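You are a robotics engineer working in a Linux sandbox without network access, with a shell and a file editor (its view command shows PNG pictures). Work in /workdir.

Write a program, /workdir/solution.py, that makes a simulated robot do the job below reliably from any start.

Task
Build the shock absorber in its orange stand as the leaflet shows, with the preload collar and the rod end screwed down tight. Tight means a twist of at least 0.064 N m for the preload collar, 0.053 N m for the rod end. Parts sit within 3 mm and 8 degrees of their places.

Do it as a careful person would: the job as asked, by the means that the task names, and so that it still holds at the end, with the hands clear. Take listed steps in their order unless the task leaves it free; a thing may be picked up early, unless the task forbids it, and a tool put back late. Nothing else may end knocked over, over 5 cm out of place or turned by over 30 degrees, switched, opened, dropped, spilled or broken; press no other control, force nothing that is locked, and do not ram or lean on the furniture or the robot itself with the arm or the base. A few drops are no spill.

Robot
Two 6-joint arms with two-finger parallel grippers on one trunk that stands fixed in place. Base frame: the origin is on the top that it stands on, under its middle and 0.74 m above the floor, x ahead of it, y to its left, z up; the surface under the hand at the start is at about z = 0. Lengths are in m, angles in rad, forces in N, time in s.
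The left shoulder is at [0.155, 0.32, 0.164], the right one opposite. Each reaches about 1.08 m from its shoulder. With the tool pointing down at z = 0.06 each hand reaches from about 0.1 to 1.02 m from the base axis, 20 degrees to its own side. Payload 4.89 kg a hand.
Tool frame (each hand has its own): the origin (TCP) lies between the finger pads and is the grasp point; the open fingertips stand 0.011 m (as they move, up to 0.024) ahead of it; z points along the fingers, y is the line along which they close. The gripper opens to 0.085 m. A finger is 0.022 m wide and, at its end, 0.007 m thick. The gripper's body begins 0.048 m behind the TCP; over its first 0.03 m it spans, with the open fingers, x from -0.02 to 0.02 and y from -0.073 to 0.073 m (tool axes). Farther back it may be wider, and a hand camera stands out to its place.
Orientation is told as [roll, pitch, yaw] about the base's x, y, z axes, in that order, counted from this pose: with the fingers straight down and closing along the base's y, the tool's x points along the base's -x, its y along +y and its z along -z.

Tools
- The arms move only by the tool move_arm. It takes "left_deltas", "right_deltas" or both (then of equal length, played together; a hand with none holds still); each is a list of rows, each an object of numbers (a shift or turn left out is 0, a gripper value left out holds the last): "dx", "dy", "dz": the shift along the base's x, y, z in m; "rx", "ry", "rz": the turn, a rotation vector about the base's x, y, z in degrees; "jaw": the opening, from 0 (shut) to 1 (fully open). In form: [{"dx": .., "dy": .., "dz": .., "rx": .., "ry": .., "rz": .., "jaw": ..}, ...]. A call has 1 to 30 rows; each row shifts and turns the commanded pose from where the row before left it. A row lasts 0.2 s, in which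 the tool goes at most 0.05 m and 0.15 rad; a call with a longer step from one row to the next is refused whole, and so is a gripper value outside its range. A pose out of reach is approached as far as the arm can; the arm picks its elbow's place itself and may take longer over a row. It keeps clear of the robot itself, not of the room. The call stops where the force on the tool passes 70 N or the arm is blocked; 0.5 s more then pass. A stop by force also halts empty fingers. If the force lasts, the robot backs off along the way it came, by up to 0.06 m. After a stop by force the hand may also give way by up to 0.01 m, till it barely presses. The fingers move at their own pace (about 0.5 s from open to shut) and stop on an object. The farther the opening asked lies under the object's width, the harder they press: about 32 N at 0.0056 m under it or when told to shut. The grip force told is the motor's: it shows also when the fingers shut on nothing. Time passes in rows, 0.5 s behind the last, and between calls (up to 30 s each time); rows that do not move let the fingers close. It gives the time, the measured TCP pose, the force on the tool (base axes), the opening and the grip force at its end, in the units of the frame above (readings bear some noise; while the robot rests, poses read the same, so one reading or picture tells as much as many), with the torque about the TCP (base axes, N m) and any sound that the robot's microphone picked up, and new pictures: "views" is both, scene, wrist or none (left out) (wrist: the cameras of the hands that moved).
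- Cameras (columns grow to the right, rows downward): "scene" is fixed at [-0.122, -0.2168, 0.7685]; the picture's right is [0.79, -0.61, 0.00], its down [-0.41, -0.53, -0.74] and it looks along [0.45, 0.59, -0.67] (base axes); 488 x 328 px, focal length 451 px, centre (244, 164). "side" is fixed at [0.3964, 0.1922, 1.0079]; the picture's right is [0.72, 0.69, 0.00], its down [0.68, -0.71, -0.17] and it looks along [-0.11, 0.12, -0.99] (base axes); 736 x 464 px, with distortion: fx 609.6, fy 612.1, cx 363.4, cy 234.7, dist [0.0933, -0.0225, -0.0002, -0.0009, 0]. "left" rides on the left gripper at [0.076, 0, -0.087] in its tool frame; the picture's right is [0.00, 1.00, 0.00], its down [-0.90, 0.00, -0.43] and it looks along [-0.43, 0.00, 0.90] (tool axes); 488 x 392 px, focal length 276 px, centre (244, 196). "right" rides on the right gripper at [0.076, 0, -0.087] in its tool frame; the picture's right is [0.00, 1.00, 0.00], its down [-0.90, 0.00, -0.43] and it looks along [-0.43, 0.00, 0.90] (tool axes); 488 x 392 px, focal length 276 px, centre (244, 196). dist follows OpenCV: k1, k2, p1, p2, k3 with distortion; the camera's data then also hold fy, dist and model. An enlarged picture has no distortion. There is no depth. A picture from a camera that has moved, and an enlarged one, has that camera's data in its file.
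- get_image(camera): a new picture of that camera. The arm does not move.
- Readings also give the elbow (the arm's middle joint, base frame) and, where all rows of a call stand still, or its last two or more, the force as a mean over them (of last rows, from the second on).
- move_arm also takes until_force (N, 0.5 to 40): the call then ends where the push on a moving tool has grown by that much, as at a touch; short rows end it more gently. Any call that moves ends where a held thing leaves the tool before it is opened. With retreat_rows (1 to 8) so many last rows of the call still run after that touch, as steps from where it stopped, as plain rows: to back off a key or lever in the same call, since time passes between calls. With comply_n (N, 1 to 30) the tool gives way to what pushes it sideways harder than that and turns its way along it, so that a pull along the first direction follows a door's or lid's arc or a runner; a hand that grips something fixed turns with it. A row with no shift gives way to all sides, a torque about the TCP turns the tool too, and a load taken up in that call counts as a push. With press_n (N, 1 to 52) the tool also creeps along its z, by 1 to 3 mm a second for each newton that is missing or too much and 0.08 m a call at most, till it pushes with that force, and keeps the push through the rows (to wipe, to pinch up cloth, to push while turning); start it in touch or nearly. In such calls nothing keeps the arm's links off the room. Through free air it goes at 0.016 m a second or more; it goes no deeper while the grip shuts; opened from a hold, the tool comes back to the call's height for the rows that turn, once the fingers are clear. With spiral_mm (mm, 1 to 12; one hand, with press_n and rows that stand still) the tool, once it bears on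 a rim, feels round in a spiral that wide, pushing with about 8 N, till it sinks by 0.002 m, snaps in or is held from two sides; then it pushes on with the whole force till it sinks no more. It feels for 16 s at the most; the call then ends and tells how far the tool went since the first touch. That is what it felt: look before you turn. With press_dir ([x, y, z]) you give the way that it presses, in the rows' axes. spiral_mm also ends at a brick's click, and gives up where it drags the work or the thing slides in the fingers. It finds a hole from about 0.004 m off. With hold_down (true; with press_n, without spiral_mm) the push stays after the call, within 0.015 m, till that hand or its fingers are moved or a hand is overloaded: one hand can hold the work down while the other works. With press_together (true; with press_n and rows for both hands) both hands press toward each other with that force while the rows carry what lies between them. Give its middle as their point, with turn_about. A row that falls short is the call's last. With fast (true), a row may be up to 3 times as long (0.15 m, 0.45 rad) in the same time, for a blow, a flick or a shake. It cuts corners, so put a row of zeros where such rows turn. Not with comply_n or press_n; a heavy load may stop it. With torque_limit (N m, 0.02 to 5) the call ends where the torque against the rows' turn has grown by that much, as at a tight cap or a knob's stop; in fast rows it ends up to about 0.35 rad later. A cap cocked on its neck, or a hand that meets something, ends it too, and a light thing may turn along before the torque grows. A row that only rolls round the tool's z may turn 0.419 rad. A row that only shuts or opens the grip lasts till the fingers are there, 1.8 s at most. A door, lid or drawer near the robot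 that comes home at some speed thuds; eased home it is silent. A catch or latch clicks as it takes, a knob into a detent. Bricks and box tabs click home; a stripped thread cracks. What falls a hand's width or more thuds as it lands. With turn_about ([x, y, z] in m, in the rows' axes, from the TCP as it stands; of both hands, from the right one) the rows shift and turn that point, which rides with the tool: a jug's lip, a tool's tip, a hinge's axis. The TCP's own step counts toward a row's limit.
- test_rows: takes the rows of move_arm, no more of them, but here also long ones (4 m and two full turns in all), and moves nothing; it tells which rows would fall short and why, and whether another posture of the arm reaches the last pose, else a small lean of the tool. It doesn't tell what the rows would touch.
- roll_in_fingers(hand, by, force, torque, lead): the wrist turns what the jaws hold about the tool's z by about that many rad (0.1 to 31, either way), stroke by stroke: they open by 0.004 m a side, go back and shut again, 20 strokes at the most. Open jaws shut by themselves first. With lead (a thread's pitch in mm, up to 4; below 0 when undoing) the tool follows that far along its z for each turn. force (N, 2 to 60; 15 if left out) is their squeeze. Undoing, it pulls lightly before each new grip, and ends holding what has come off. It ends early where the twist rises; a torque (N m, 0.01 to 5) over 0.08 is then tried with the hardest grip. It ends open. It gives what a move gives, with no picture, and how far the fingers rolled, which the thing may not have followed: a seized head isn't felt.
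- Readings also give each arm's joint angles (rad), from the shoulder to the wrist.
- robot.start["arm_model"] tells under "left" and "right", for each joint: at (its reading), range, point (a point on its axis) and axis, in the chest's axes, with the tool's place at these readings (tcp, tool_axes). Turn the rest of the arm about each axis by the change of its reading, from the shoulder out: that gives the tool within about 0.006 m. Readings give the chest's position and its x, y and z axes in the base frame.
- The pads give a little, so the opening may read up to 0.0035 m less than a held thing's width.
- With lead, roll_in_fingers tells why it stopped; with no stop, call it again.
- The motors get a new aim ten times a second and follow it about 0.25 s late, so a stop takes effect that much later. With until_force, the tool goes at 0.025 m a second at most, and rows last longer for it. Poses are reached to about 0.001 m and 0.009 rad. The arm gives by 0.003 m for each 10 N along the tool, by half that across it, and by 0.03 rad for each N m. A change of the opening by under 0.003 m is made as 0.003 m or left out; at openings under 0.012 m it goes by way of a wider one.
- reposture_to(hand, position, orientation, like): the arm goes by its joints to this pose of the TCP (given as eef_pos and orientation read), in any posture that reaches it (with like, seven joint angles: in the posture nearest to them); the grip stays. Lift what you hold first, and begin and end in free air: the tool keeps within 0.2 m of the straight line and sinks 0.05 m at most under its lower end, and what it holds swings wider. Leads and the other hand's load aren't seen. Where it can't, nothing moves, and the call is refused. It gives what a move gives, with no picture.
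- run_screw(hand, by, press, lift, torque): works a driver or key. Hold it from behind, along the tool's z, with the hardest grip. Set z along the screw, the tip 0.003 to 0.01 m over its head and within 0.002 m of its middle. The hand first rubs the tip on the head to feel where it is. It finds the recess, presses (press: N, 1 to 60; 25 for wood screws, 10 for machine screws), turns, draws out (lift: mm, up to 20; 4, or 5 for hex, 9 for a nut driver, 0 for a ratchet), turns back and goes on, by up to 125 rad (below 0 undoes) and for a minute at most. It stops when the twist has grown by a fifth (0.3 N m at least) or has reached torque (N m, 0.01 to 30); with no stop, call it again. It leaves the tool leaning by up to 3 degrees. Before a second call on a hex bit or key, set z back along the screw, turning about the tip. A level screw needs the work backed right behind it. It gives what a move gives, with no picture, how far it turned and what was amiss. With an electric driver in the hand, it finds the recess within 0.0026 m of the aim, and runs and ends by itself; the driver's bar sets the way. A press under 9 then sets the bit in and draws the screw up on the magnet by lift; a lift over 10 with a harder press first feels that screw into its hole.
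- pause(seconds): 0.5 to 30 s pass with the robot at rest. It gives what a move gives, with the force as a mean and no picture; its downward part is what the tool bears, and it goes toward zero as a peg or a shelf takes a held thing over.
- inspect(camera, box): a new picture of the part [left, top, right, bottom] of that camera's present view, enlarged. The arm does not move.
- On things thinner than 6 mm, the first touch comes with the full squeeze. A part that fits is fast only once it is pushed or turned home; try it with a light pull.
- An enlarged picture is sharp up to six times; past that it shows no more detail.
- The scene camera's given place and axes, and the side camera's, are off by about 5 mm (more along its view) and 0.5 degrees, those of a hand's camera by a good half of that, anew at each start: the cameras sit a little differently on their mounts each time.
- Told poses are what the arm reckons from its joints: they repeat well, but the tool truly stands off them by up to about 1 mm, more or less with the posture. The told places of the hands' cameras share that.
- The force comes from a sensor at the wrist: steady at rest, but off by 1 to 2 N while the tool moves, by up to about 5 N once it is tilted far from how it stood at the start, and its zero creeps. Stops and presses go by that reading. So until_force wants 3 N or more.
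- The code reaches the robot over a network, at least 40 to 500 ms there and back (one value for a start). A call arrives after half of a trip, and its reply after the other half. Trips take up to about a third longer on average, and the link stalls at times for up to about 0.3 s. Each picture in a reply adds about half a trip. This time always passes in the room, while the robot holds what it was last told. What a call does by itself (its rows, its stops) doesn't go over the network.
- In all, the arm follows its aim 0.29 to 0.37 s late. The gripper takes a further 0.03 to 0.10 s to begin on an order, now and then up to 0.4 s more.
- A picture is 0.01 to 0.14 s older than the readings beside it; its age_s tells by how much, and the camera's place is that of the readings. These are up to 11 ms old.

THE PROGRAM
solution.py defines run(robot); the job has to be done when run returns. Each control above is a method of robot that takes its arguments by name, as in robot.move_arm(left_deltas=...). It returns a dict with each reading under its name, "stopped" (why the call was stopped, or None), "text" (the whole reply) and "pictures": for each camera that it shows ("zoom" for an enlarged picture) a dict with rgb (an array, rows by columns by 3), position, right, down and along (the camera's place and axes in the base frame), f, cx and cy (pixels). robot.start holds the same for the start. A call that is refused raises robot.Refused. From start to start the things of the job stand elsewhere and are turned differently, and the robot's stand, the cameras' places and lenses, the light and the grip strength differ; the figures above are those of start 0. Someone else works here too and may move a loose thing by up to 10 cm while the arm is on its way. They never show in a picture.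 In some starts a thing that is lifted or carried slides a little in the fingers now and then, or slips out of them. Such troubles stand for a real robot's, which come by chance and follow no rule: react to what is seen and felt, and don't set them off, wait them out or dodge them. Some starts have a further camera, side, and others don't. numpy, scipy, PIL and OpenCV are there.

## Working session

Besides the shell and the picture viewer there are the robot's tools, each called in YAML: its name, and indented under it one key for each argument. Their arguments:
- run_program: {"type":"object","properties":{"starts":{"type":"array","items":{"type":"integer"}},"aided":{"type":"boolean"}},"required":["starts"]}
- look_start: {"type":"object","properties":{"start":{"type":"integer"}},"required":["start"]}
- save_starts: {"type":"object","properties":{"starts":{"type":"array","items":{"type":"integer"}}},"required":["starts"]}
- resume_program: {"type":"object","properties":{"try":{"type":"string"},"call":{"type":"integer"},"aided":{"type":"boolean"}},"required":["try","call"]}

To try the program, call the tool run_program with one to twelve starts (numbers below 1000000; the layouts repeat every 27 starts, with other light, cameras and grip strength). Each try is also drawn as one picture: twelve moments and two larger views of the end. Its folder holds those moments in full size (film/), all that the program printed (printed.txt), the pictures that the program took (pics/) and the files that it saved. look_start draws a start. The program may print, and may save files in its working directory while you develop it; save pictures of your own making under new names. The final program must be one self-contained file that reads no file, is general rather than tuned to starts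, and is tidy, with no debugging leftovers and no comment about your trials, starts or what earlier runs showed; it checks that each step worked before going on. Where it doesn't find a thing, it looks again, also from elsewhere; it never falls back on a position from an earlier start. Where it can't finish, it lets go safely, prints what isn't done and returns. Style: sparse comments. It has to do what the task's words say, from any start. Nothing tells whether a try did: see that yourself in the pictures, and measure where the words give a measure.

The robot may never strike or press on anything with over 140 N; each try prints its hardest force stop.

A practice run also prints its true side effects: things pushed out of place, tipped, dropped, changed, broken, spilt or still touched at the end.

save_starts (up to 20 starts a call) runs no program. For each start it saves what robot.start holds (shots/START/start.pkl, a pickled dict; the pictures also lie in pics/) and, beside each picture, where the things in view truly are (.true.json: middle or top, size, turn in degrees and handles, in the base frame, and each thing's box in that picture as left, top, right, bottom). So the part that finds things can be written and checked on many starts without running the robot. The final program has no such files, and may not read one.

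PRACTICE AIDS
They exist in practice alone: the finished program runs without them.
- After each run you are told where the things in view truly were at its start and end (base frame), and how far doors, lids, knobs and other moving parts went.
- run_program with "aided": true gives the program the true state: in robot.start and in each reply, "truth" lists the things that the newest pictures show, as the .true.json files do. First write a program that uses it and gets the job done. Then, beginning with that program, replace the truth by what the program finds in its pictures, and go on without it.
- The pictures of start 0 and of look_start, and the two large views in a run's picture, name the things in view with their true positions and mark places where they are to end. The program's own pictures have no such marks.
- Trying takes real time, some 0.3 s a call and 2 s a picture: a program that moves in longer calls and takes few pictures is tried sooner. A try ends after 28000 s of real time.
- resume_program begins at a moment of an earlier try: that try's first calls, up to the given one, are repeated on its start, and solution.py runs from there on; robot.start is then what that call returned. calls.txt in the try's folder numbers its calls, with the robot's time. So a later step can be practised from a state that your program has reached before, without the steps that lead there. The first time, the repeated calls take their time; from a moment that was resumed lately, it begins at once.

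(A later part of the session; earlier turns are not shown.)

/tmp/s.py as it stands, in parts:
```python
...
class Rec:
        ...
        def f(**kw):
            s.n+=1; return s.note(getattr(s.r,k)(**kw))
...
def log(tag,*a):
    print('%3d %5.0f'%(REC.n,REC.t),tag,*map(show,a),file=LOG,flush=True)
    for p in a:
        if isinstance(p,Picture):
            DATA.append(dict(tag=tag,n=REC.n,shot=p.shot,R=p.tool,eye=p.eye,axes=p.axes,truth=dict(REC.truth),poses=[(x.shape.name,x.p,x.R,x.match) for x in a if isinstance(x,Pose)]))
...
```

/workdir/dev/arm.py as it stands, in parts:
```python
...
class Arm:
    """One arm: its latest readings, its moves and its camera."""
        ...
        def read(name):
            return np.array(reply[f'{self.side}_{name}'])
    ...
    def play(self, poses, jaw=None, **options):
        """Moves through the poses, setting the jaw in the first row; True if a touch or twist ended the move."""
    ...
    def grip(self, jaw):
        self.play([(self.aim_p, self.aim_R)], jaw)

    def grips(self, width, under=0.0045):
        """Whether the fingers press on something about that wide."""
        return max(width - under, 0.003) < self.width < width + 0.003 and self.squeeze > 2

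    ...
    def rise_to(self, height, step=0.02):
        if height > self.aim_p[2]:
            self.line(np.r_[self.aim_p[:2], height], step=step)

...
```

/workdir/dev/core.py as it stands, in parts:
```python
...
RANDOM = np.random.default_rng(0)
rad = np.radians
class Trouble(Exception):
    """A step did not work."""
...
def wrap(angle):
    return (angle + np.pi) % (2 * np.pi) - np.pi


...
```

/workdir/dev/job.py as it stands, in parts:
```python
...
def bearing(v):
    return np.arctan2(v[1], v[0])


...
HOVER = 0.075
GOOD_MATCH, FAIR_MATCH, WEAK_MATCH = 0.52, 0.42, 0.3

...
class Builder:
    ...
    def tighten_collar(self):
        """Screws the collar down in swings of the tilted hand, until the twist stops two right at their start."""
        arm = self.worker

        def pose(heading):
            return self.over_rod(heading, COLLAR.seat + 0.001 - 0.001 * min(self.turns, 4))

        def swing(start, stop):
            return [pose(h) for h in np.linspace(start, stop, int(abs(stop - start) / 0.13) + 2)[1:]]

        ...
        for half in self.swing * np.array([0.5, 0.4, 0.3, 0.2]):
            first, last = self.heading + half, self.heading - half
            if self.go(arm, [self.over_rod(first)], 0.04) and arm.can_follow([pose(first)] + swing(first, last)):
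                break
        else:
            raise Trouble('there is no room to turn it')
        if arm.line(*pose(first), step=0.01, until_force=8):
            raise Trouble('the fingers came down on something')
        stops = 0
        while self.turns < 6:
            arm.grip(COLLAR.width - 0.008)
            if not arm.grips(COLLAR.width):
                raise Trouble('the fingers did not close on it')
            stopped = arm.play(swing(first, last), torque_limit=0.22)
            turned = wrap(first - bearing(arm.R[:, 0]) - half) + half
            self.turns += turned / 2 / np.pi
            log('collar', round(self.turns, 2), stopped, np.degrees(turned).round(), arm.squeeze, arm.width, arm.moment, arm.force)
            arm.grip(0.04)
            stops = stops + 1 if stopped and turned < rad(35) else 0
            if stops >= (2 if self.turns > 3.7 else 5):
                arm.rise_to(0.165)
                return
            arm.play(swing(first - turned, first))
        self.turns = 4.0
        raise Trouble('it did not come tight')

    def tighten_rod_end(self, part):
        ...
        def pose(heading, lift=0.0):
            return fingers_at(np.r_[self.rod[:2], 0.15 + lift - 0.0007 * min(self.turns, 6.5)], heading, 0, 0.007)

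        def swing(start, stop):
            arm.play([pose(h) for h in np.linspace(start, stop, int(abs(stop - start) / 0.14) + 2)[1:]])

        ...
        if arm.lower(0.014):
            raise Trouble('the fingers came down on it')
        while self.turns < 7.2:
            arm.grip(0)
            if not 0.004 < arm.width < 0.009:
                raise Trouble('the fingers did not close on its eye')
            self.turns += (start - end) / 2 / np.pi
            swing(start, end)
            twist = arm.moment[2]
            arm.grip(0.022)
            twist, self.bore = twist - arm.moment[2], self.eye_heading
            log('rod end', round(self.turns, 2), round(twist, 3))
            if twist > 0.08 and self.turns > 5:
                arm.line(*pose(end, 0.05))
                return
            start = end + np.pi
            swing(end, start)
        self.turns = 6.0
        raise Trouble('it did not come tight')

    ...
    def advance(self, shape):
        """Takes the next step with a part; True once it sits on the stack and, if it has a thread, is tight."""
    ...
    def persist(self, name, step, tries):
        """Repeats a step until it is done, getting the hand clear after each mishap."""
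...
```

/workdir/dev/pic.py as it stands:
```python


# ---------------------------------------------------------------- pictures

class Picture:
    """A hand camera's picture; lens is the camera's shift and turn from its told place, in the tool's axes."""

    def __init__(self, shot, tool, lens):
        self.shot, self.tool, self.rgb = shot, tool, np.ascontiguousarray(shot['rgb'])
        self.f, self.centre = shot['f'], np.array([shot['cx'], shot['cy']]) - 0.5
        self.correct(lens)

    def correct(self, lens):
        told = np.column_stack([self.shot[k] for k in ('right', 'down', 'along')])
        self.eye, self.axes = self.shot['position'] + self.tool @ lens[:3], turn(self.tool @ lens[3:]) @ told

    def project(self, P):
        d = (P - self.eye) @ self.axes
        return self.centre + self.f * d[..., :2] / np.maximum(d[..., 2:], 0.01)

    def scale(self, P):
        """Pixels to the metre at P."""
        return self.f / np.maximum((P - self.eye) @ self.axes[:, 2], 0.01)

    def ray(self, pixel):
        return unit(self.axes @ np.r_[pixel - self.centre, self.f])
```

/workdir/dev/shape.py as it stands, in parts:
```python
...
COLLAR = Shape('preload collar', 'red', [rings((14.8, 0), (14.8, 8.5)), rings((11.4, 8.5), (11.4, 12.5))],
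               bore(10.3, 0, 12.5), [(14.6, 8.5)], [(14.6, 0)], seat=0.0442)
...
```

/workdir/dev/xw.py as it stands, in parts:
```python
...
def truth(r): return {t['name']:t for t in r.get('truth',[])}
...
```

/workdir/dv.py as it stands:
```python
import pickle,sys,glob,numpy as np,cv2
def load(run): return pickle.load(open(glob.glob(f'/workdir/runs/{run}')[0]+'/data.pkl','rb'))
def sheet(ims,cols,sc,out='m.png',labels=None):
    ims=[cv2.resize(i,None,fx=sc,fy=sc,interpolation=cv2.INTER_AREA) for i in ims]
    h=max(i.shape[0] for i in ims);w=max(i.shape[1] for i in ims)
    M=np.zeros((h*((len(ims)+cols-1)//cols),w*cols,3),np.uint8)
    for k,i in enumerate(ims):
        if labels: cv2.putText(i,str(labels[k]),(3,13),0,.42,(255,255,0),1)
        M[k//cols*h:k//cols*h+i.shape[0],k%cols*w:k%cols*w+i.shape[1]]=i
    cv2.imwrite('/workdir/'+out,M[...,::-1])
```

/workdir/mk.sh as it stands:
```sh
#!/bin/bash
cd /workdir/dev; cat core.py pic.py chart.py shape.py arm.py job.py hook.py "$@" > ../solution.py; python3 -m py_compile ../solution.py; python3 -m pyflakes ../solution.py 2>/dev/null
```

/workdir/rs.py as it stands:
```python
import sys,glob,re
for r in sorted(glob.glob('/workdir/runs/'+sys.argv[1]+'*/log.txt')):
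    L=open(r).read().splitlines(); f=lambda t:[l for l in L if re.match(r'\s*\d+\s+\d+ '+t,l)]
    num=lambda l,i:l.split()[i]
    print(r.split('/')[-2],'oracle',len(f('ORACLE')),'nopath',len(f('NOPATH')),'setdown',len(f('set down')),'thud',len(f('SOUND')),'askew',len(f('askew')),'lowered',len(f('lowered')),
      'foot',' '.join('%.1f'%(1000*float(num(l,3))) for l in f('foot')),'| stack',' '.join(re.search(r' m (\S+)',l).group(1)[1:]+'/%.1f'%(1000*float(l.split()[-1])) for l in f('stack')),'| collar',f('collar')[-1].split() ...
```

```bash
cd /workdir && grep -E "collar [0-9]|true|swing|TROUBLE|stack" runs/050_start108/log.txt | cut -c1-170; for f in runs/04[56]_*/log.txt; do echo $f $(grep -E "collar [0-9]" $f | awk '$4>3.6{printf "%s/%s/%s/%s ", $4,$5,$6,$7}'); done
```

```text
 18    18 swing right -225.0 90.0 10
 86   119 stack <preload collar [250.1 320.   50.6] ax [0. 0. 1.] m 0.66 err [ 0.1  0.  -0.4] tilt 0>  0.00019857757757615196
 86   119 swing right -225.0 90.0 10
 93   134 collar 0.25 False 90.0 25.0 0.03 [ 0.4  -0.16 -0.07] [-0.2 -2.3 -1.1]
 97   143 collar 0.5 False 90.0 25.3 0.03 [ 0.44 -0.15 -0.09] [-0.5 -2.5 -1.2]
101   152 collar 0.75 False 90.0 24.7 0.03 [ 0.41 -0.17 -0.1 ] [-1.  -2.  -0.9]
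105   160 collar 1.0 False 90.0 25.3 0.03 [ 0.34 -0.2  -0.11] [-0.7 -1.5 -0.3]
109   169 collar 1.25 False 90.0 25.9 0.03 [ 0.4  -0.18 -0.08] [-0.5 -2.  -1. ]
113   178 collar 1.5 False 90.0 24.7 0.03 [ 0.44 -0.16 -0.09] [-0.6 -2.2 -1.3]
117   187 collar 1.75 False 90.0 24.9 0.03 [ 0.42 -0.15 -0.1 ] [-1.1 -2.2 -1.3]
121   196 collar 2.0 False 90.0 25.1 0.03 [ 0.4  -0.19 -0.09] [-0.6 -2.3 -1.1]
125   204 collar 2.25 False 90.0 25.0 0.03 [ 0.42 -0.16 -0.1 ] [-0.7 -2.2 -1.2]
129   213 collar 2.5 False 90.0 24.8 0.03 [ 0.4  -0.18 -0.09] [-0.5 -2.1 -1.1]
133   222 collar 2.75 False 90.0 25.4 0.03 [ 0.36 -0.19 -0.11] [-0.7 -2.  -0.8]
137   231 collar 3.0 False 90.0 25.6 0.0296 [ 0.39 -0.16 -0.09] [-1.1 -2.  -0.8]
141   240 collar 3.25 False 90.0 25.0 0.0296 [ 0.37 -0.13 -0.08] [-0.9 -2.  -1.1]
143   241 true [0.25, 0.32, 0.047] -151.0 [ 0.38 -0.14 -0.09] [-1.1 -1.9 -1.2]
146   249 collar 3.49 False 89.0 24.5 0.0296 [ 0.45 -0.22 -0.14] [-0.8 -2.7 -1.3]
148   250 true [0.25, 0.32, 0.047] 120.0 [ 0.39 -0.16 -0.11] [-1.2 -2.1 -1.1]
151   258 collar 3.74 False 90.0 25.3 0.0296 [ 0.38 -0.17 -0.09] [-0.6 -2.  -0.9]
153   259 true [0.25, 0.32, 0.047] 31.0 [ 0.36 -0.15 -0.12] [-1.2 -1.7 -1.2]
156   267 collar 3.99 False 90.0 25.2 0.0296 [ 0.35 -0.22 -0.03] [-0.2 -2.4 -0.8]
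158   268 true [0.25, 0.32, 0.047] -57.0 [ 0.4  -0.16 -0.12] [-1.3 -2.1 -1.2]
161   277 collar 4.24 True 88.0 25.5 0.0296 [ 0.34 -0.17 -0.07] [-2.1 -2.4 -0.8]
163   278 true [0.25, 0.32, 0.047] -72.0 [ 0.39 -0.16 -0.14] [-1.4 -2.2 -0.9]
166   286 collar 4.43 True 70.0 24.7 0.03 [ 0.4  -0.11 -0.24] [-2.7 -0.3 -1. ]
168   287 true [0.25, 0.32, 0.047] -67.0 [ 0.34 -0.16 -0.21] [-1.7 -1.8 -0.9]
171   295 collar 4.67 True 86.0 23.9 0.0296 [ 0.36 -0.18 -0.09] [-1.8 -1.7 -1. ]
173   296 true [0.25, 0.32, 0.047] -72.0 [ 0.36 -0.21 -0.17] [-1.7 -2.  -0.8]
176   305 collar 4.91 True 87.0 25.0 0.0296 [ 0.36 -0.14 -0.05] [-2.  -1.9 -0.7]
178   306 true [0.25, 0.32, 0.047] -72.0 [ 0.39 -0.19 -0.15] [-1.5 -2.1 -1. ]
181   315 collar 5.16 True 89.0 25.3 0.0296 [ 0.36 -0.18  0.03] [-1.7 -2.  -0.8]
183   316 true [0.25, 0.32, 0.047] -72.0 [ 0.4  -0.2  -0.16] [-1.7 -2.  -1.2]
186   325 collar 5.4 True 88.0 25.2 0.0296 [ 0.39 -0.2  -0.11] [-2.7 -2.5 -1. ]
188   326 true [0.25, 0.32, 0.047] -72.0 [ 0.38 -0.19 -0.15] [-1.6 -1.8 -1.2]
191   335 collar 5.6 True 69.0 24.9 0.03 [ 0.45 -0.11 -0.2 ] [-2.4 -0.6 -0.9]
193   336 true [0.25, 0.32, 0.047] -69.0 [ 0.28 -0.14 -0.17] [-1.3 -1.6 -0.4]
196   341 collar 5.66 True 22.0 24.8 0.03 [ 0.09 -0.07 -0.11] [-2.8 -0.3  0. ]
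198   342 true [0.25, 0.32, 0.047] -71.0 [ 0.07 -0.12 -0.12] [-1.  -0.5  0.5]
201   349 collar 5.85 True 70.0 25.9 0.03 [ 0.31 -0.12 -0.23] [-3.  -2.3 -0.9]
203   350 true [0.25, 0.32, 0.047] -67.0 [ 0.29 -0.2  -0.23] [-2.1 -1.5 -0.8]
206   355 collar 5.92 True 23.0 25.3 0.03 [ 0.11 -0.05 -0.07] [-2.3 -0.1  0.3]
208   356 true [0.25, 0.32, 0.047] -72.0 [ 0.07 -0.14 -0.12] [-1.3 -0.4  0.2]
211   361 collar 5.98 True 22.0 25.1 0.0296 [ 0.06 -0.06 -0.09] [-2.8 -0.4 -0.5]
213   362 true [0.25, 0.32, 0.047] -72.0 [ 0.07 -0.17 -0.13] [-1.6 -0.2  0.1]
217   367 stack <preload collar [250.3 320.3  47.3] ax [0. 0. 1.] m 0.57 err [0.3 0.3 0.3] tilt 0>  -0.003150646807168478
runs/045_start11/log.txt 3.67/False/110.0/42.7 3.97/False/110.0/42.6 4.03/True/20.0/43.5 4.05/True/7.0/42.7
runs/045_start12/log.txt 3.62/True/94.0/37.9 3.92/False/110.0/38.2 4.03/True/38.0/38.6 4.08/True/18.0/37.4 4.09/True/5.0/37.7
runs/045_start15/log.txt 3.74/False/90.0/24.9 3.99/False/90.0/24.7 4.24/False/90.0/24.7 4.29/True/19.0/24.3 4.34/True/15.0/23.8
runs/045_start16/log.txt 3.74/False/90.0/20.2 3.99/False/89.0/20.4 4.07/True/29.0/20.1 4.32/False/90.0/20.7 4.47/True/55.0/21.4 4.51/True/14.0/20.5 4.67/True/56.0/20.8 4.75/True/32.0/20.8 4.85/True/33.0/20.3
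runs/045_start3/log.txt 3.66/False/110.0/36.2 3.96/True/110.0/36.1 4.06/True/36.0/36.0 4.09/True/12.0/37.0 4.12/True/9.0/36.3
runs/045_start6/log.txt 3.67/True/83.0/34.0 3.89/True/78.0/32.7 4.01/True/43.0/33.5 4.04/True/11.0/32.9 4.07/True/11.0/33.0
runs/046_start18/log.txt 3.98/True/171.0/21.5 4.05/True/27.0/21.2 4.07/True/5.0/21.9
runs/046_start19/log.txt 3.79/True/78.0/22.6 3.99/True/74.0/22.1 4.04/True/17.0/22.5 4.08/True/14.0/22.9
runs/046_start20/log.txt 3.75/False/90.0/43.8 4.0/False/90.0/44.8 4.04/True/14.0/45.0 4.07/True/11.0/43.7
runs/046_start21/log.txt 4.0/False/180.0/34.7 4.02/True/8.0/33.7 4.08/True/19.0/33.3
runs/046_start22/log.txt 4.0/False/180.0/33.6 4.1/True/34.0/34.0 4.12/True/7.0/33.8
runs/046_start23/log.txt 3.66/False/110.0/32.1 3.96/False/109.0/32.2 4.07/True/38.0/32.0 4.11/True/16.0/30.5 4.15/True/15.0/31.5
runs/046_start25/log.txt 3.77/False/80.0/26.4 3.99/False/80.0/29.6 4.21/False/79.0/27.0 4.44/False/79.0/26.1 4.66/False/79.0/26.3 4.88/False/80.0/26.7 4.92/True/15.0/26.6 4.97/True/18.0/27.0
runs/046_start26/log.txt 3.78/False/100.0/20.0 3.98/True/74.0/20.5 4.06/True/27.0/20.5 4.13/True/25.0/20.3
```

```bash
cd /workdir && python3 - <<'E'
s=open('dev/job.py').read()
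a=s.index("        stops = 0\n        while self.turns < 6:"); b=s.index("        self.turns = 4.0\n")
s=s[:a]+'''        stopped = False
        while self.turns < 6:
            idle, start = arm.moment[2], first
            arm.grip(COLLAR.width - 0.008)
            if not arm.grips(COLLAR.width):
                raise Trouble('the fingers did not close on it')
            if stopped or self.turns > 3.5:
                start -= rad(15)
                arm.play([pose(first - a) for a in rad([5, 10, 15, 15, 15])])
                log('twist', round(arm.moment[2] - idle, 2), idle)
                if arm.moment[2] - idle > TIGHT and self.turns > 3:
                    arm.grip(0.04)
                    arm.rise_to(0.165)
                    return
            stopped = arm.play(swing(start, last), torque_limit=0.22)
            turned = wrap(first - bearing(arm.R[:, 0]) - half) + half
            self.turns += turned / 2 / np.pi
            log('collar', round(self.turns, 2), stopped, np.degrees(turned).round(), arm.squeeze, arm.width, arm.moment, arm.force)
            arm.grip(0.04)
            arm.play(swing(first - turned, first) + [pose(first)] * 2)
'''+s[b:]
s=s.replace("GOOD_MATCH, FAIR","TIGHT = 0.1\nGOOD_MATCH, FAIR")
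s=s.replace('"""Screws the collar down in swings of the tilted hand, until the twist stops two right at their start."""','"""Screws the collar down in swings of the tilted hand, until it holds a twist at the start of one."""')
open('dev/job.py','w').write(s)
E
cat > dev/e26.py <<'E'
def experiment(robot):
    global TIGHT
    b=Builder(robot); grip=Arm.grip; TIGHT=9
    def g(self,jaw):
        global TIGHT
        grip(self,jaw)
        if getattr(b,'turns',0)>3.2 and jaw==0.04:
            robot.get_image(camera=self.side); t=REC.truth['preload collar']; log('true',t['centre'],t['yaw'],REC.truth['shock body']['yaw'],self.moment)
            if b.turns>4.6 : TIGHT=-9
    Arm.grip=g
    b.persist('stand', b.prepare, 3)
    try: b.persist('collar', lambda: b.advance(COLLAR), 4)
    except Trouble as t: print(t)
E
./mk.sh e26.py
```

```text
(no output)
```

run_program:
  starts: [108,16,25,11,18]
  aided: true

```text
start 108: the program ran to its end; ended at 322 s after 187 calls; force stops 0; side effects: none; picture: runs/051_start108/film.png
truly, at the start (base frame, m): short spring middle [0.317, 0.192, 0.009], turned -175.0 degrees; spring coupler middle [0.089, 0.308, 0.007], turned 67.0 degrees; bump stop middle [0.159, 0.261, 0.007], turned -45.0 degrees; long spring middle [0.368, 0.243, 0.023], turned 59.0 degrees; spring seat middle [0.329, 0.316, 0.006], turned -58.0 degrees; preload collar middle [0.2, 0.343, 0.006], turned -35.0 degrees; rod end middle [0.389, 0.289, 0.005], turned 120.0 degrees; leaflet middle [0.545, 0.451, 0.133], turned -84.0 degrees; peg stand middle [0.31, 0.13, 0.009], turned -90.0 degrees; gearbox cover middle [0.325, -0.128, 0.016], turned -87.0 degrees
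truly, at the end (base frame, m): short spring middle [0.317, 0.192, 0.009], turned -175.0 degrees; spring coupler middle [0.089, 0.308, 0.007], turned 67.0 degrees; bump stop middle [0.159, 0.261, 0.007], turned -45.0 degrees; long spring middle [0.368, 0.243, 0.023], turned 59.0 degrees; spring seat middle [0.329, 0.316, 0.006], turned -58.0 degrees; preload collar middle [0.25, 0.32, 0.047], turned -72.0 degrees; rod end middle [0.389, 0.289, 0.005], turned 120.0 degrees; shock body middle [0.25, 0.32, 0.075], turned -92.0 degrees; peg stand middle [0.31, 0.13, 0.009], turned -90.0 degrees; leaflet middle [0.545, 0.451, 0.133], turned -84.0 degrees; skate bearing middle [0.226, -0.088, 0.017], turned -90.0 degrees; skate bearing middle [0.184, -0.088, 0.017], turned -90.0 degrees; gearbox cover middle [0.325, -0.128, 0.016], turned -87.0 degrees; skate bearing middle [0.226, -0.13, 0.017], turned -90.0 degrees; bearing rack middle [0.205, -0.13, 0.009], turned -90.0 degrees; skate bearing middle [0.184, -0.13, 0.017], turned -90.0 degrees
calls 187 t 321.7 cpu 8

start 16: the program ran to its end; ended at 297 s after 165 calls; force stops 0; side effects: none; picture: runs/051_start16/film.png
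truly, at the start (base frame, m): short spring middle [0.233, 0.209, 0.009], turned -142.0 degrees; spring coupler middle [0.171, 0.176, 0.007], turned -15.0 degrees; bump stop middle [0.117, 0.158, 0.007], turned -30.0 degrees; long spring middle [0.215, 0.262, 0.023], turned 73.0 degrees; spring seat middle [0.208, 0.434, 0.006], turned 71.0 degrees; preload collar middle [0.297, 0.454, 0.006], turned 152.0 degrees; rod end middle [0.312, 0.374, 0.005], turned 78.0 degrees; leaflet middle [0.54, 0.431, 0.133], turned -94.0 degrees; shock body middle [0.25, 0.32, 0.075], turned -90.0 degrees; peg stand middle [0.31, 0.13, 0.009], turned -90.0 degrees; gearbox cover middle [0.325, -0.128, 0.016], turned -87.0 degrees; skate bearing middle [0.226, -0.088, 0.017], turned -90.0 degrees; skate bearing middle [0.226, -0.13, 0.017], turned -90.0 degrees; skate bearing middle [0.184, -0.088, 0.017], turned -90.0 degrees
truly, at the end (base frame, m): short spring middle [0.233, 0.209, 0.009], turned -142.0 degrees; spring coupler middle [0.171, 0.176, 0.007], turned -15.0 degrees; bump stop middle [0.117, 0.158, 0.007], turned -30.0 degrees; long spring middle [0.215, 0.262, 0.023], turned 73.0 degrees; spring seat middle [0.208, 0.434, 0.006], turned 71.0 degrees; preload collar middle [0.25, 0.32, 0.047], turned 165.0 degrees; rod end middle [0.312, 0.374, 0.005], turned 78.0 degrees; shock body middle [0.25, 0.32, 0.075], turned -92.0 degrees; peg stand middle [0.31, 0.13, 0.009], turned -90.0 degrees; leaflet middle [0.54, 0.431, 0.133], turned -94.0 degrees; skate bearing middle [0.226, -0.088, 0.017], turned -90.0 degrees; skate bearing middle [0.184, -0.088, 0.017], turned -90.0 degrees; skate bearing middle [0.226, -0.13, 0.017], turned -90.0 degrees; bearing rack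 middle [0.205, -0.13, 0.009], turned -90.0 degrees; skate bearing middle [0.184, -0.13, 0.017], turned -90.0 degrees
calls 165 t 296.6 cpu 6

start 25: the program ran to its end; ended at 349 s after 175 calls; force stops 0; side effects: none; picture: runs/051_start25/film.png
truly, at the start (base frame, m): short spring middle [0.247, 0.095, 0.009], turned 138.0 degrees; spring coupler middle [0.345, 0.5, 0.007], turned 137.0 degrees; bump stop middle [0.378, 0.283, 0.007], turned -165.0 degrees; long spring middle [0.164, 0.303, 0.023], turned -164.0 degrees; spring seat middle [0.308, 0.091, 0.006], turned 70.0 degrees; preload collar middle [0.418, 0.469, 0.006], turned 68.0 degrees; rod end middle [0.423, 0.215, 0.005], turned 146.0 degrees; leaflet middle [0.559, 0.466, 0.133], turned -91.0 degrees; gearbox cover middle [0.325, -0.078, 0.016], turned -87.0 degrees; peg stand middle [0.31, 0.18, 0.009], turned -90.0 degrees; bearing rack middle [0.205, -0.08, 0.009], turned -90.0 degrees; shock body middle [0.25, 0.37, 0.075], turned -90.0 degrees
truly, at the end (base frame, m): short spring middle [0.247, 0.095, 0.009], turned 138.0 degrees; spring coupler middle [0.345, 0.5, 0.007], turned 137.0 degrees; bump stop middle [0.378, 0.283, 0.007], turned -165.0 degrees; long spring middle [0.164, 0.303, 0.023], turned -164.0 degrees; spring seat middle [0.308, 0.091, 0.006], turned 70.0 degrees; preload collar middle [0.25, 0.37, 0.047], turned 106.0 degrees; rod end middle [0.423, 0.215, 0.005], turned 146.0 degrees; shock body middle [0.25, 0.37, 0.075], turned -92.0 degrees; peg stand middle [0.31, 0.18, 0.009], turned -90.0 degrees; leaflet middle [0.559, 0.466, 0.133], turned -91.0 degrees; gearbox cover middle [0.325, -0.078, 0.016], turned -87.0 degrees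; skate bearing middle [0.226, -0.08, 0.017], turned -90.0 degrees; bearing rack middle [0.205, -0.08, 0.009], turned -90.0 degrees
calls 175 t 348.8 cpu 6

start 11: the program ran to its end; ended at 325 s after 174 calls; force stops 0; side effects: none; picture: runs/051_start11/film.png
truly, at the start (base frame, m): short spring middle [0.227, 0.273, 0.009], turned -97.0 degrees; spring coupler middle [0.26, 0.135, 0.007], turned -51.0 degrees; long spring middle [0.415, 0.341, 0.023], turned 126.0 degrees; spring seat middle [0.262, 0.35, 0.006], turned -73.0 degrees; preload collar middle [0.441, 0.239, 0.006], turned -164.0 degrees; rod end middle [0.151, 0.196, 0.005], turned 10.0 degrees; peg stand middle [0.36, 0.08, 0.009], turned -90.0 degrees; gearbox cover middle [0.375, -0.178, 0.016], turned -87.0 degrees; shock body middle [0.3, 0.27, 0.075], turned -90.0 degrees; skate bearing middle [0.276, -0.138, 0.017], turned -90.0 degrees; skate bearing middle [0.276, -0.18, 0.017], turned -90.0 degrees; skate bearing middle [0.234, -0.138, 0.017], turned -90.0 degrees; bearing rack middle [0.255, -0.18, 0.009], turned -90.0 degrees; leaflet middle [0.615, 0.379, 0.133], turned -93.0 degrees; skate bearing middle [0.234, -0.18, 0.017], turned -90.0 degrees; skate bearing middle [0.234, -0.222, 0.017], turned -90.0 degrees
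truly, at the end (base frame, m): short spring middle [0.227, 0.273, 0.009], turned -97.0 degrees; spring coupler middle [0.26, 0.135, 0.007], turned -51.0 degrees; bump stop middle [0.174, 0.345, 0.007], turned -81.0 degrees; long spring middle [0.415, 0.341, 0.023], turned 126.0 degrees; spring seat middle [0.262, 0.35, 0.006], turned -73.0 degrees; preload collar middle [0.3, 0.27, 0.047], turned -151.0 degrees; rod end middle [0.151, 0.196, 0.005], turned 10.0 degrees; shock body middle [0.3, 0.27, 0.075], turned -92.0 degrees; peg stand middle [0.36, 0.08, 0.009], turned -90.0 degrees; leaflet middle [0.615, 0.379, 0.133], turned -93.0 degrees; skate bearing middle [0.276, -0.138, 0.017], turned -90.0 degrees
calls 174 t 324.6 cpu 7

start 18: the program ran to its end; ended at 287 s after 129 calls; force stops 0; side effects: none; picture: runs/051_start18/film.png
truly, at the start (base frame, m): short spring middle [0.194, 0.008, 0.009], turned 167.0 degrees; spring coupler middle [0.198, -0.14, 0.007], turned -76.0 degrees; bump stop middle [0.33, 0.047, 0.007], turned -139.0 degrees; long spring middle [0.451, -0.238, 0.023], turned -110.0 degrees; spring seat middle [0.335, -0.404, 0.006], turned -38.0 degrees; preload collar middle [0.281, -0.256, 0.006], turned 68.0 degrees; rod end middle [0.393, -0.149, 0.005], turned 29.0 degrees; shock body middle [0.3, -0.13, 0.075], turned -90.0 degrees; leaflet middle [0.618, 0.044, 0.133], turned -93.0 degrees; gearbox cover middle [0.375, -0.578, 0.016], turned -87.0 degrees; peg stand middle [0.36, -0.32, 0.009], turned -90.0 degrees; skate bearing middle [0.276, -0.538, 0.017], turned -90.0 degrees; leaflet middle [0.619, -0.82, 0.133], turned -90.0 degrees
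truly, at the end (base frame, m): short spring middle [0.194, 0.008, 0.009], turned 167.0 degrees; spring coupler middle [0.198, -0.14, 0.007], turned -76.0 degrees; bump stop middle [0.33, 0.047, 0.007], turned -139.0 degrees; long spring middle [0.451, -0.238, 0.023], turned -110.0 degrees; spring seat middle [0.335, -0.404, 0.006], turned -38.0 degrees; preload collar middle [0.3, -0.13, 0.047], turned 24.0 degrees; rod end middle [0.393, -0.149, 0.005], turned 29.0 degrees; shock body middle [0.3, -0.13, 0.075], turned -92.0 degrees; leaflet middle [0.618, 0.044, 0.133], turned -93.0 degrees; peg stand middle [0.36, -0.32, 0.009], turned -90.0 degrees
calls 129 t 287.0 cpu 7
```

```bash
cd /workdir && for f in runs/051_*/log.txt; do echo $f; grep -E "collar [3-9]|twist|true|TROUBLE|SOUND" $f | awk '$3=="collar"{printf " swing %s %s %s sq %s |", $4,$5,$6,$7} $3=="twist"{printf "  TWIST %s idle %s |", $4,$5} $3=="true"{printf " yaw %s body %s\n",$7,$8} $3=="TROUBLE"||$3=="SOUND"{print}' | sed 's/swing 3\.[01][0-9]* [^|]*|//g'; done
```

```text
runs/051_start108/log.txt
  swing 3.25 False 90.0 sq 25.4 | yaw -152.0 body -92.0
 swing 3.5 False 90.0 sq 25.1 | yaw 118.0 body -92.0
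  TWIST -0.05 idle -0.03 | swing 3.75 False 90.0 sq 25.1 | yaw 30.0 body -92.0
  TWIST -0.04 idle -0.02 | swing 4.0 False 90.0 sq 24.9 | yaw -59.0 body -92.0
  TWIST 0.06 idle -0.01 | swing 4.25 False 89.0 sq 25.2 | yaw -72.0 body -92.0
  TWIST 0.05 idle 0.01 | swing 4.5 False 89.0 sq 24.8 | yaw -72.0 body -92.0
  TWIST 0.07 idle -0.01 | swing 4.75 False 90.0 sq 25.2 | yaw -72.0 body -92.0
  TWIST 0.02 idle 0.01 | yaw -72.0 body -92.0
runs/051_start11/log.txt
  swing 3.36 False 110.0 sq 42.4 | yaw 88.0 body -91.0
 swing 3.66 False 110.0 sq 43.0 | yaw -22.0 body -92.0
  TWIST 0.06 idle 0.08 | swing 3.97 False 110.0 sq 43.2 | yaw -131.0 body -92.0
  TWIST 0.16 idle 0.04 | swing 4.04 True 25.0 sq 42.5 | yaw -146.0 body -88.0
  TWIST 0.31 idle 0.08 | swing 4.1 True 22.0 sq 42.9 | yaw -148.0 body -90.0
  TWIST 0.23 idle 0.08 | swing 4.16 True 22.0 sq 43.2 | yaw -150.0 body -91.0
  TWIST 0.35 idle 0.07 | swing 4.29 True 46.0 sq 42.9 | yaw -149.0 body -91.0
  TWIST 0.42 idle -0.02 | swing 4.48 True 70.0 sq 41.2 | yaw -149.0 body -90.0
  TWIST 0.34 idle 0.04 | swing 4.62 True 47.0 sq 41.9 | yaw -149.0 body -91.0
  TWIST 0.41 idle 0.08 | yaw -151.0 body -92.0
runs/051_start16/log.txt
  swing 3.24 False 90.0 sq 20.1 | yaw 82.0 body -92.0
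 swing 3.49 False 90.0 sq 20.2 | yaw -7.0 body -92.0
 swing 3.74 False 90.0 sq 20.4 | yaw -97.0 body -92.0
  TWIST -0.03 idle -0.11 | swing 3.99 False 90.0 sq 20.5 | yaw 175.0 body -92.0
  TWIST 0.24 idle -0.16 | swing 4.24 False 90.0 sq 20.8 | yaw 165.0 body -92.0
  TWIST 0.21 idle -0.15 | swing 4.49 False 90.0 sq 20.9 | yaw 165.0 body -92.0
  TWIST 0.2 idle -0.12 | swing 4.74 False 90.0 sq 20.8 | yaw 165.0 body -92.0
  TWIST 0.25 idle -0.17 | yaw 165.0 body -92.0
runs/051_start18/log.txt
  swing 3.49 False 180.0 sq 21.7 | yaw -150.0 body -90.0
 swing 3.99 False 180.0 sq 21.1 | yaw 32.0 body -91.0
  TWIST 0.27 idle -0.11 | swing 4.49 False 180.0 sq 21.7 | yaw 24.0 body -92.0
  TWIST 0.23 idle -0.04 | swing 4.99 False 180.0 sq 21.8 | yaw 24.0 body -92.0
  TWIST 0.27 idle -0.08 | yaw 24.0 body -92.0
runs/051_start25/log.txt
  swing 3.34 False 80.0 sq 26.7 | yaw -6.0 body -92.0
 swing 3.56 False 80.0 sq 27.1 | yaw -86.0 body -92.0
  TWIST 0.07 idle -0.05 | swing 3.79 False 80.0 sq 25.8 | yaw -166.0 body -92.0
  TWIST 0.11 idle -0.06 | swing 4.01 False 80.0 sq 27.1 | yaw 116.0 body -91.0
  TWIST 0.36 idle -0.07 | swing 4.23 False 80.0 sq 27.3 | yaw 106.0 body -92.0
  TWIST 0.36 idle -0.02 | swing 4.45 False 80.0 sq 25.9 | yaw 106.0 body -92.0
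  TWIST 0.32 idle -0.04 | swing 4.67 False 80.0 sq 26.3 | yaw 106.0 body -92.0
  TWIST 0.35 idle -0.07 | yaw 106.0 body -92.0
```

```bash
cd /workdir && for s in 108 16 25 18; do echo start $s; grep -E "collar [3-9]|true" runs/051_start$s/log.txt | python3 -c "
import sys,re,numpy as np
for l in sys.stdin:
    v=[np.array(x.split(),float) for x in re.findall(r'\[([^\],]*)\]',l)]
    if ' collar ' in l: t=l.split()[3:5]; m,f=v
    else: print('  ',t,'closed',m,f,'closed-open',(m-v[-1]).round(2), l.split()[6])
"; done
```

```text
start 108
   ['3.25', 'False'] closed [ 0.38 -0.25 -0.1 ] [ 0.2 -2.4 -0.9] closed-open [ 0.01 -0.1   0.01] -152.0
   ['3.5', 'False'] closed [ 0.41 -0.19 -0.08] [-0.2 -1.9 -1.5] closed-open [ 0.01 -0.05  0.01] 118.0
   ['3.75', 'False'] closed [ 0.42 -0.22 -0.11] [-0.5 -2.1 -1.2] closed-open [ 0.02 -0.07 -0.01] 30.0
   ['4.0', 'False'] closed [ 0.4  -0.18 -0.02] [-0.1 -1.5 -1.4] closed-open [-0.03 -0.04  0.07] -59.0
   ['4.25', 'False'] closed [ 0.4  -0.19  0.17] [-0.9 -2.3 -0.8] closed-open [-0.01  0.    0.29] -72.0
   ['4.5', 'False'] closed [ 0.44 -0.14  0.21] [-0.6 -2.5 -0.9] closed-open [0.04 0.06 0.33] -72.0
   ['4.75', 'False'] closed [ 0.38 -0.23  0.15] [-1.4 -2.1 -1. ] closed-open [-0.01 -0.04  0.27] -72.0
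   ['4.75', 'False'] closed [ 0.38 -0.23  0.15] [-1.4 -2.1 -1. ] closed-open [ 0.32 -0.13  0.23] -72.0
start 16
   ['3.24', 'False'] closed [-0.33 -0.06  0.  ] [-0.3  0.9  2.2] closed-open [0.01 0.   0.  ] 82.0
   ['3.49', 'False'] closed [-0.32 -0.07  0.04] [0.2 0.8 2. ] closed-open [-0.05 -0.05  0.  ] -7.0
   ['3.74', 'False'] closed [-0.34 -0.01  0.04] [0.4 1.3 2. ] closed-open [-0.02  0.01  0.02] -97.0
   ['3.99', 'False'] closed [-0.35 -0.02  0.11] [0.5 1.5 1.5] closed-open [0.   0.   0.09] 175.0
   ['4.24', 'False'] closed [-0.33  0.    0.11] [0.8 1.  2. ] closed-open [-0.02  0.01  0.09] 165.0
   ['4.49', 'False'] closed [-0.33 -0.1   0.02] [0.  1.3 1.8] closed-open [ 0.   -0.04  0.04] 165.0
   ['4.74', 'False'] closed [-0.35 -0.07  0.05] [-0.5  1.4  2.3] closed-open [0.03 0.01 0.09] 165.0
   ['4.74', 'False'] closed [-0.35 -0.07  0.05] [-0.5  1.4  2.3] closed-open [-0.41 -0.09  0.13] 165.0
start 25
   ['3.34', 'False'] closed [0.47 0.13 0.1 ] [ 1.1 -2.7 -1.6] closed-open [-0.04  0.03  0.03] -6.0
   ['3.56', 'False'] closed [0.46 0.04 0.04] [ 0.5 -3.3 -1. ] closed-open [ 0.   -0.01  0.  ] -86.0
   ['3.79', 'False'] closed [0.32 0.06 0.06] [ 0.5 -2.4 -0.6] closed-open [-0.02  0.    0.02] -166.0
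   ['4.01', 'False'] closed [0.4  0.04 0.11] [ 0.1 -2.7 -0.9] closed-open [-0.01 -0.02  0.11] 116.0
   ['4.23', 'False'] closed [0.44 0.04 0.3 ] [-0.2 -2.9 -1.1] closed-open [ 0.06 -0.01  0.28] 106.0
   ['4.45', 'False'] closed [0.42 0.04 0.3 ] [ 0.4 -2.5 -0.6] closed-open [ 0.04 -0.01  0.28] 106.0
   ['4.67', 'False'] closed [0.5  0.03 0.29] [-0.4 -3.  -1.1] closed-open [-0.02  0.02  0.3 ] 106.0
   ['4.67', 'False'] closed [0.5  0.03 0.29] [-0.4 -3.  -1.1] closed-open [ 0.16 -0.44  0.32] 106.0
start 18
   ['3.49', 'False'] closed [-0.12  0.29  0.06] [-1.2  0.5  0.4] closed-open [-0.03  0.06  0.  ] -150.0
   ['3.99', 'False'] closed [-0.21  0.21  0.12] [-3.2 -1.3  0.1] closed-open [-0.16  0.1   0.11] 32.0
   ['4.49', 'False'] closed [0.03 0.3  0.2 ] [-3.   1.1  0.2] closed-open [0.07 0.21 0.17] 24.0
   ['4.99', 'False'] closed [0.03 0.23 0.19] [-0.6  2.3 -0.1] closed-open [0.14 0.02 0.14] 24.0
   ['4.99', 'False'] closed [0.03 0.23 0.19] [-0.6  2.3 -0.1] closed-open [-0.01  0.07  0.28] 24.0
```

```bash
cd /workdir && python3 - <<'E'
s=open('dev/job.py').read()
a=s.index("        stopped = False\n        while self.turns < 6:"); b=s.index("        self.turns = 4.0\n")
s=s[:a]+'''        stopped, firm = False, 0
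        while self.turns < 5.5:
            arm.grip(COLLAR.width - 0.008)
            if not arm.grips(COLLAR.width):
                raise Trouble('the fingers did not close on it')
            if stopped or self.turns > 3.9:
                # The pads slip more easily at some angles than at others, so the short swings vary.
                stopped = arm.play(swing(first, max(last, first - rad(RANDOM.uniform(18, 38)))))
            else:
                stopped = arm.play(swing(first, last), torque_limit=0.22)
            turned = wrap(first - bearing(arm.R[:, 0]) - half) + half
            self.turns += turned / 2 / np.pi
            twist = arm.let_go_twist(0.04)
            log('collar', round(self.turns, 2), stopped, np.degrees(turned).round(), arm.squeeze, round(twist, 2))
            firm += twist > TIGHT
            if firm >= (2 if self.turns > 3.7 else 5):
                arm.rise_to(0.165)
                return
            arm.play(swing(first - turned, first))
'''+s[b:]
s=s.replace('"""Screws the collar down in swings of the tilted hand, until it holds a twist at the start of one."""','"""Screws the collar down in swings of the tilted hand, until it has borne a firm twist twice."""')
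s=s.replace("""            twist = arm.moment[2]
            arm.grip(0.022)
            twist, self.bore = twist - arm.moment[2], self.eye_heading
""","""            twist, self.bore = arm.let_go_twist(0.022), self.eye_heading
""")
s=s.replace("if twist > 0.08 and self.turns > 5:","if twist > TIGHT and self.turns > 5:")
s=s.replace("TIGHT = 0.1\n","TIGHT = 0.09  # N m, with room for the sensor's noise\n")
open('dev/job.py','w').write(s)
s=open('dev/arm.py').read()
s=s.replace('''    def grips(self''','''    def let_go_twist(self, jaw):
        """Opens the fingers; gives the clockwise twist that they were putting on the thing."""
        loaded = self.moment[2]
        self.grip(jaw)
        return loaded - self.moment[2]

    def grips(self''')
open('dev/arm.py','w').write(s)
s=open('rs.py').read()
s=s.replace("f('collar')[-1].split()[3] if f('collar') else None","' '.join(l.split()[3]+':'+l.split()[-1] for l in f('collar') if float(l.split()[3])>3.8),'sq',f('collar')[-1].split()[6] if f('collar') else None,'free max',max([float(l.split()[-1]) for l in f('collar') if float(l.split()[3])<3.8]+[0])")
open('rs.py','w').write(s)
E
grep -h "rod end [0-9]" runs/0[34][0-9]_*/log.txt | awk '{ if ($5<6.2) {if ($6>m) m=$6} else print $5,$6} END{print "max free",m}' | sort | uniq -c | sort -k3 -n | head -30; ./mk.sh; for s in 100 101 103 106; do echo; cat runs/049_start$s/printed.txt; done
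```

```text
      1 6.58 0.0
      1 7.08 0.0
      1 max free 0.17
      1 7.58 0.03
      1 6.42 0.15
      4 6.42 0.16
     13 6.42 0.17
      1 6.51 0.18
      7 6.42 0.18
      7 6.42 0.19
      1 6.42 0.2

rod end: it would not go over the rod
The shock absorber is built.

rod end: the fingers did not close on it
The shock absorber is built.

preload collar: the fingers did not close on it
The shock absorber is built.

short spring: the fingers did not close on it
The shock absorber is built.
```

```bash
cd /workdir && grep -E "rod end (6.58|7.08|7.58|6.51)" runs/0[34][0-9]_*/log.txt; for f in runs/0[34][0-9]_*/log.txt; do awk -v f=$f '/rod end [0-9]/{ if ($5<6.2 && $6>0.05) print f,$0}' $f; done; ls runs/049_start100/pics | tail -60 | tr '\n' ' '; grep -n -E "inspect|get_image" runs/049_start100/calls.txt | tail -36 | cut -d: -f2 | tr '\n' ';'
```

```text
runs/037_start3/log.txt:472   776 rod end 6.58 0.0
runs/037_start3/log.txt:476   787 rod end 7.08 0.0
runs/037_start3/log.txt:480   797 rod end 7.58 0.03
runs/037_start3/log.txt:501   839 rod end 6.51 0.18
runs/047_start40/log.txt 686  1234 rod end 4.92 0.17
runs/047_start40/log.txt 690  1247 rod end 5.42 0.15
345_zoom.json 345_zoom.png 349_zoom.json 349_zoom.png 360_zoom.json 360_zoom.png 364_zoom.json 364_zoom.png 369_zoom.json 369_zoom.png 374_zoom.json 374_zoom.png 380_zoom.json 380_zoom.png 385_zoom.json 385_zoom.png 390_zoom.json 390_zoom.png 395_zoom.json 395_zoom.png 400_zoom.json 400_zoom.png 405_zoom.json 405_zoom.png 411_zoom.json 411_zoom.png 416_zoom.json 416_zoom.png 421_zoom.json 421_zoom.png 426_zoom.json 426_zoom.png 431_zoom.json 431_zoom.png 436_zoom.json 436_zoom.png 441_zoom.json 441_zoom.png 447_zoom.json 447_zoom.png 452_zoom.json 452_zoom.png 463_zoom.json 463_zoom.png 467_right.json 467_right.png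 468_zoom.json 468_zoom.png 472_zoom.json 472_zoom.png 483_zoom.json 483_zoom.png 487_zoom.json 487_zoom.png 492_zoom.json 492_zoom.png 499_zoom.json 499_zoom.png 564_zoom.json 564_zoom.png 268 463.2 s inspect;276 475.2 s inspect;280 480.2 s get_image;281 480.5 s inspect;284 484.0 s inspect;301 512.7 s get_image;302 513.0 s inspect;306 521.0 s inspect;316 537.3 s inspect;320 541.5 s inspect;325 546.6 s inspect;330 551.6 s inspect;335 556.6 s inspect;340 561.8 s inspect;345 566.9 s inspect;350 572.0 s inspect;355 576.9 s inspect;360 581.8 s inspect;365 586.8 s inspect;370 591.7 s inspect;375 596.7 s inspect;380 601.8 s inspect;385 606.7 s inspect;390 611.6 s inspect;395 617.0 s inspect;400 622.0 s inspect;405 626.9 s inspect;416 645.8 s inspect;420 649.0 s get_image;421 649.2 s inspect;424 652.4 s inspect;435 671.7 s inspect;439 675.9 s inspect;444 681.2 s inspect;450 692.6 s inspect;511 865.4 s inspect;
```

```bash
cd /workdir && python3 - <<'E'
from dv import *
import glob
fs=sorted(glob.glob('runs/049_start100/pics/*_zoom.png'))[-30:]
sheet([cv2.imread(f)[...,::-1].copy() for f in fs],6,3.2/6,labels=[f.split('/')[-1][:3] for f in fs])
E
sed -n '/^6[0-9][0-9]/p' runs/047_start40/log.txt | grep -vE "held|lowered" | cut -c1-150 | head -50
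```

```text
602  1035 grip 0.0119 21.7 [ 0.0005  0.0002 -0.0001]
605  1042 set down [0.2774 0.3674 0.    ] [40.  0.] [-0.763  -0.6398 -0.0917] 0.0009322922117787034
614  1054 identify rod end [0.61] [0.68]
614  1054 peer <rod end [276.8 366.6   4.8] ax [-0.75 -0.65 -0.08] m 0.61 err [ 0.8 -0.4 -0.2] tilt 95> True 
616  1059 grasp right True [41.0964 50.    ] (0, 0) None
617  1059 hover <rod end [277.3 366.7   4.8] ax [-0.75 -0.66 -0.08] m 0.82 err [ 1.3 -0.3 -0.2] tilt 95> 
622  1067 grip 0.0116 22.2 [-0.0001  0.0007 -0.0002]
625  1075 rod end heading 0.41000000000000014 327.52054616605005
631  1082 foot 0.135055222601915 0.135055222601915
636  1088 foot 0.13319476845286565 0.135055222601915
641  1094 stack <rod end [250.6 219.9 144.7] ax [0. 0. 1.] m 0.76 err [ 0.6 -0.1 -0.3] tilt 0>  -0.0007621263111036447
650  1113 rod end 0.42 0.0
654  1127 rod end 0.92 0.02
658  1140 rod end 1.42 0.02
662  1153 rod end 1.92 0.02
666  1167 rod end 2.42 -0.01
670  1180 rod end 2.92 -0.01
674  1193 rod end 3.42 0.01
678  1207 rod end 3.92 -0.01
682  1220 rod end 4.42 0.04
686  1234 rod end 4.92 0.17
690  1247 rod end 5.42 0.15
694  1252 stack <rod end [250.6 219.9 141.1] ax [0. 0. 1.] m 0.72 err [ 0.6 -0.1 -0.9] tilt 0>  -0.004376704961108813
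```

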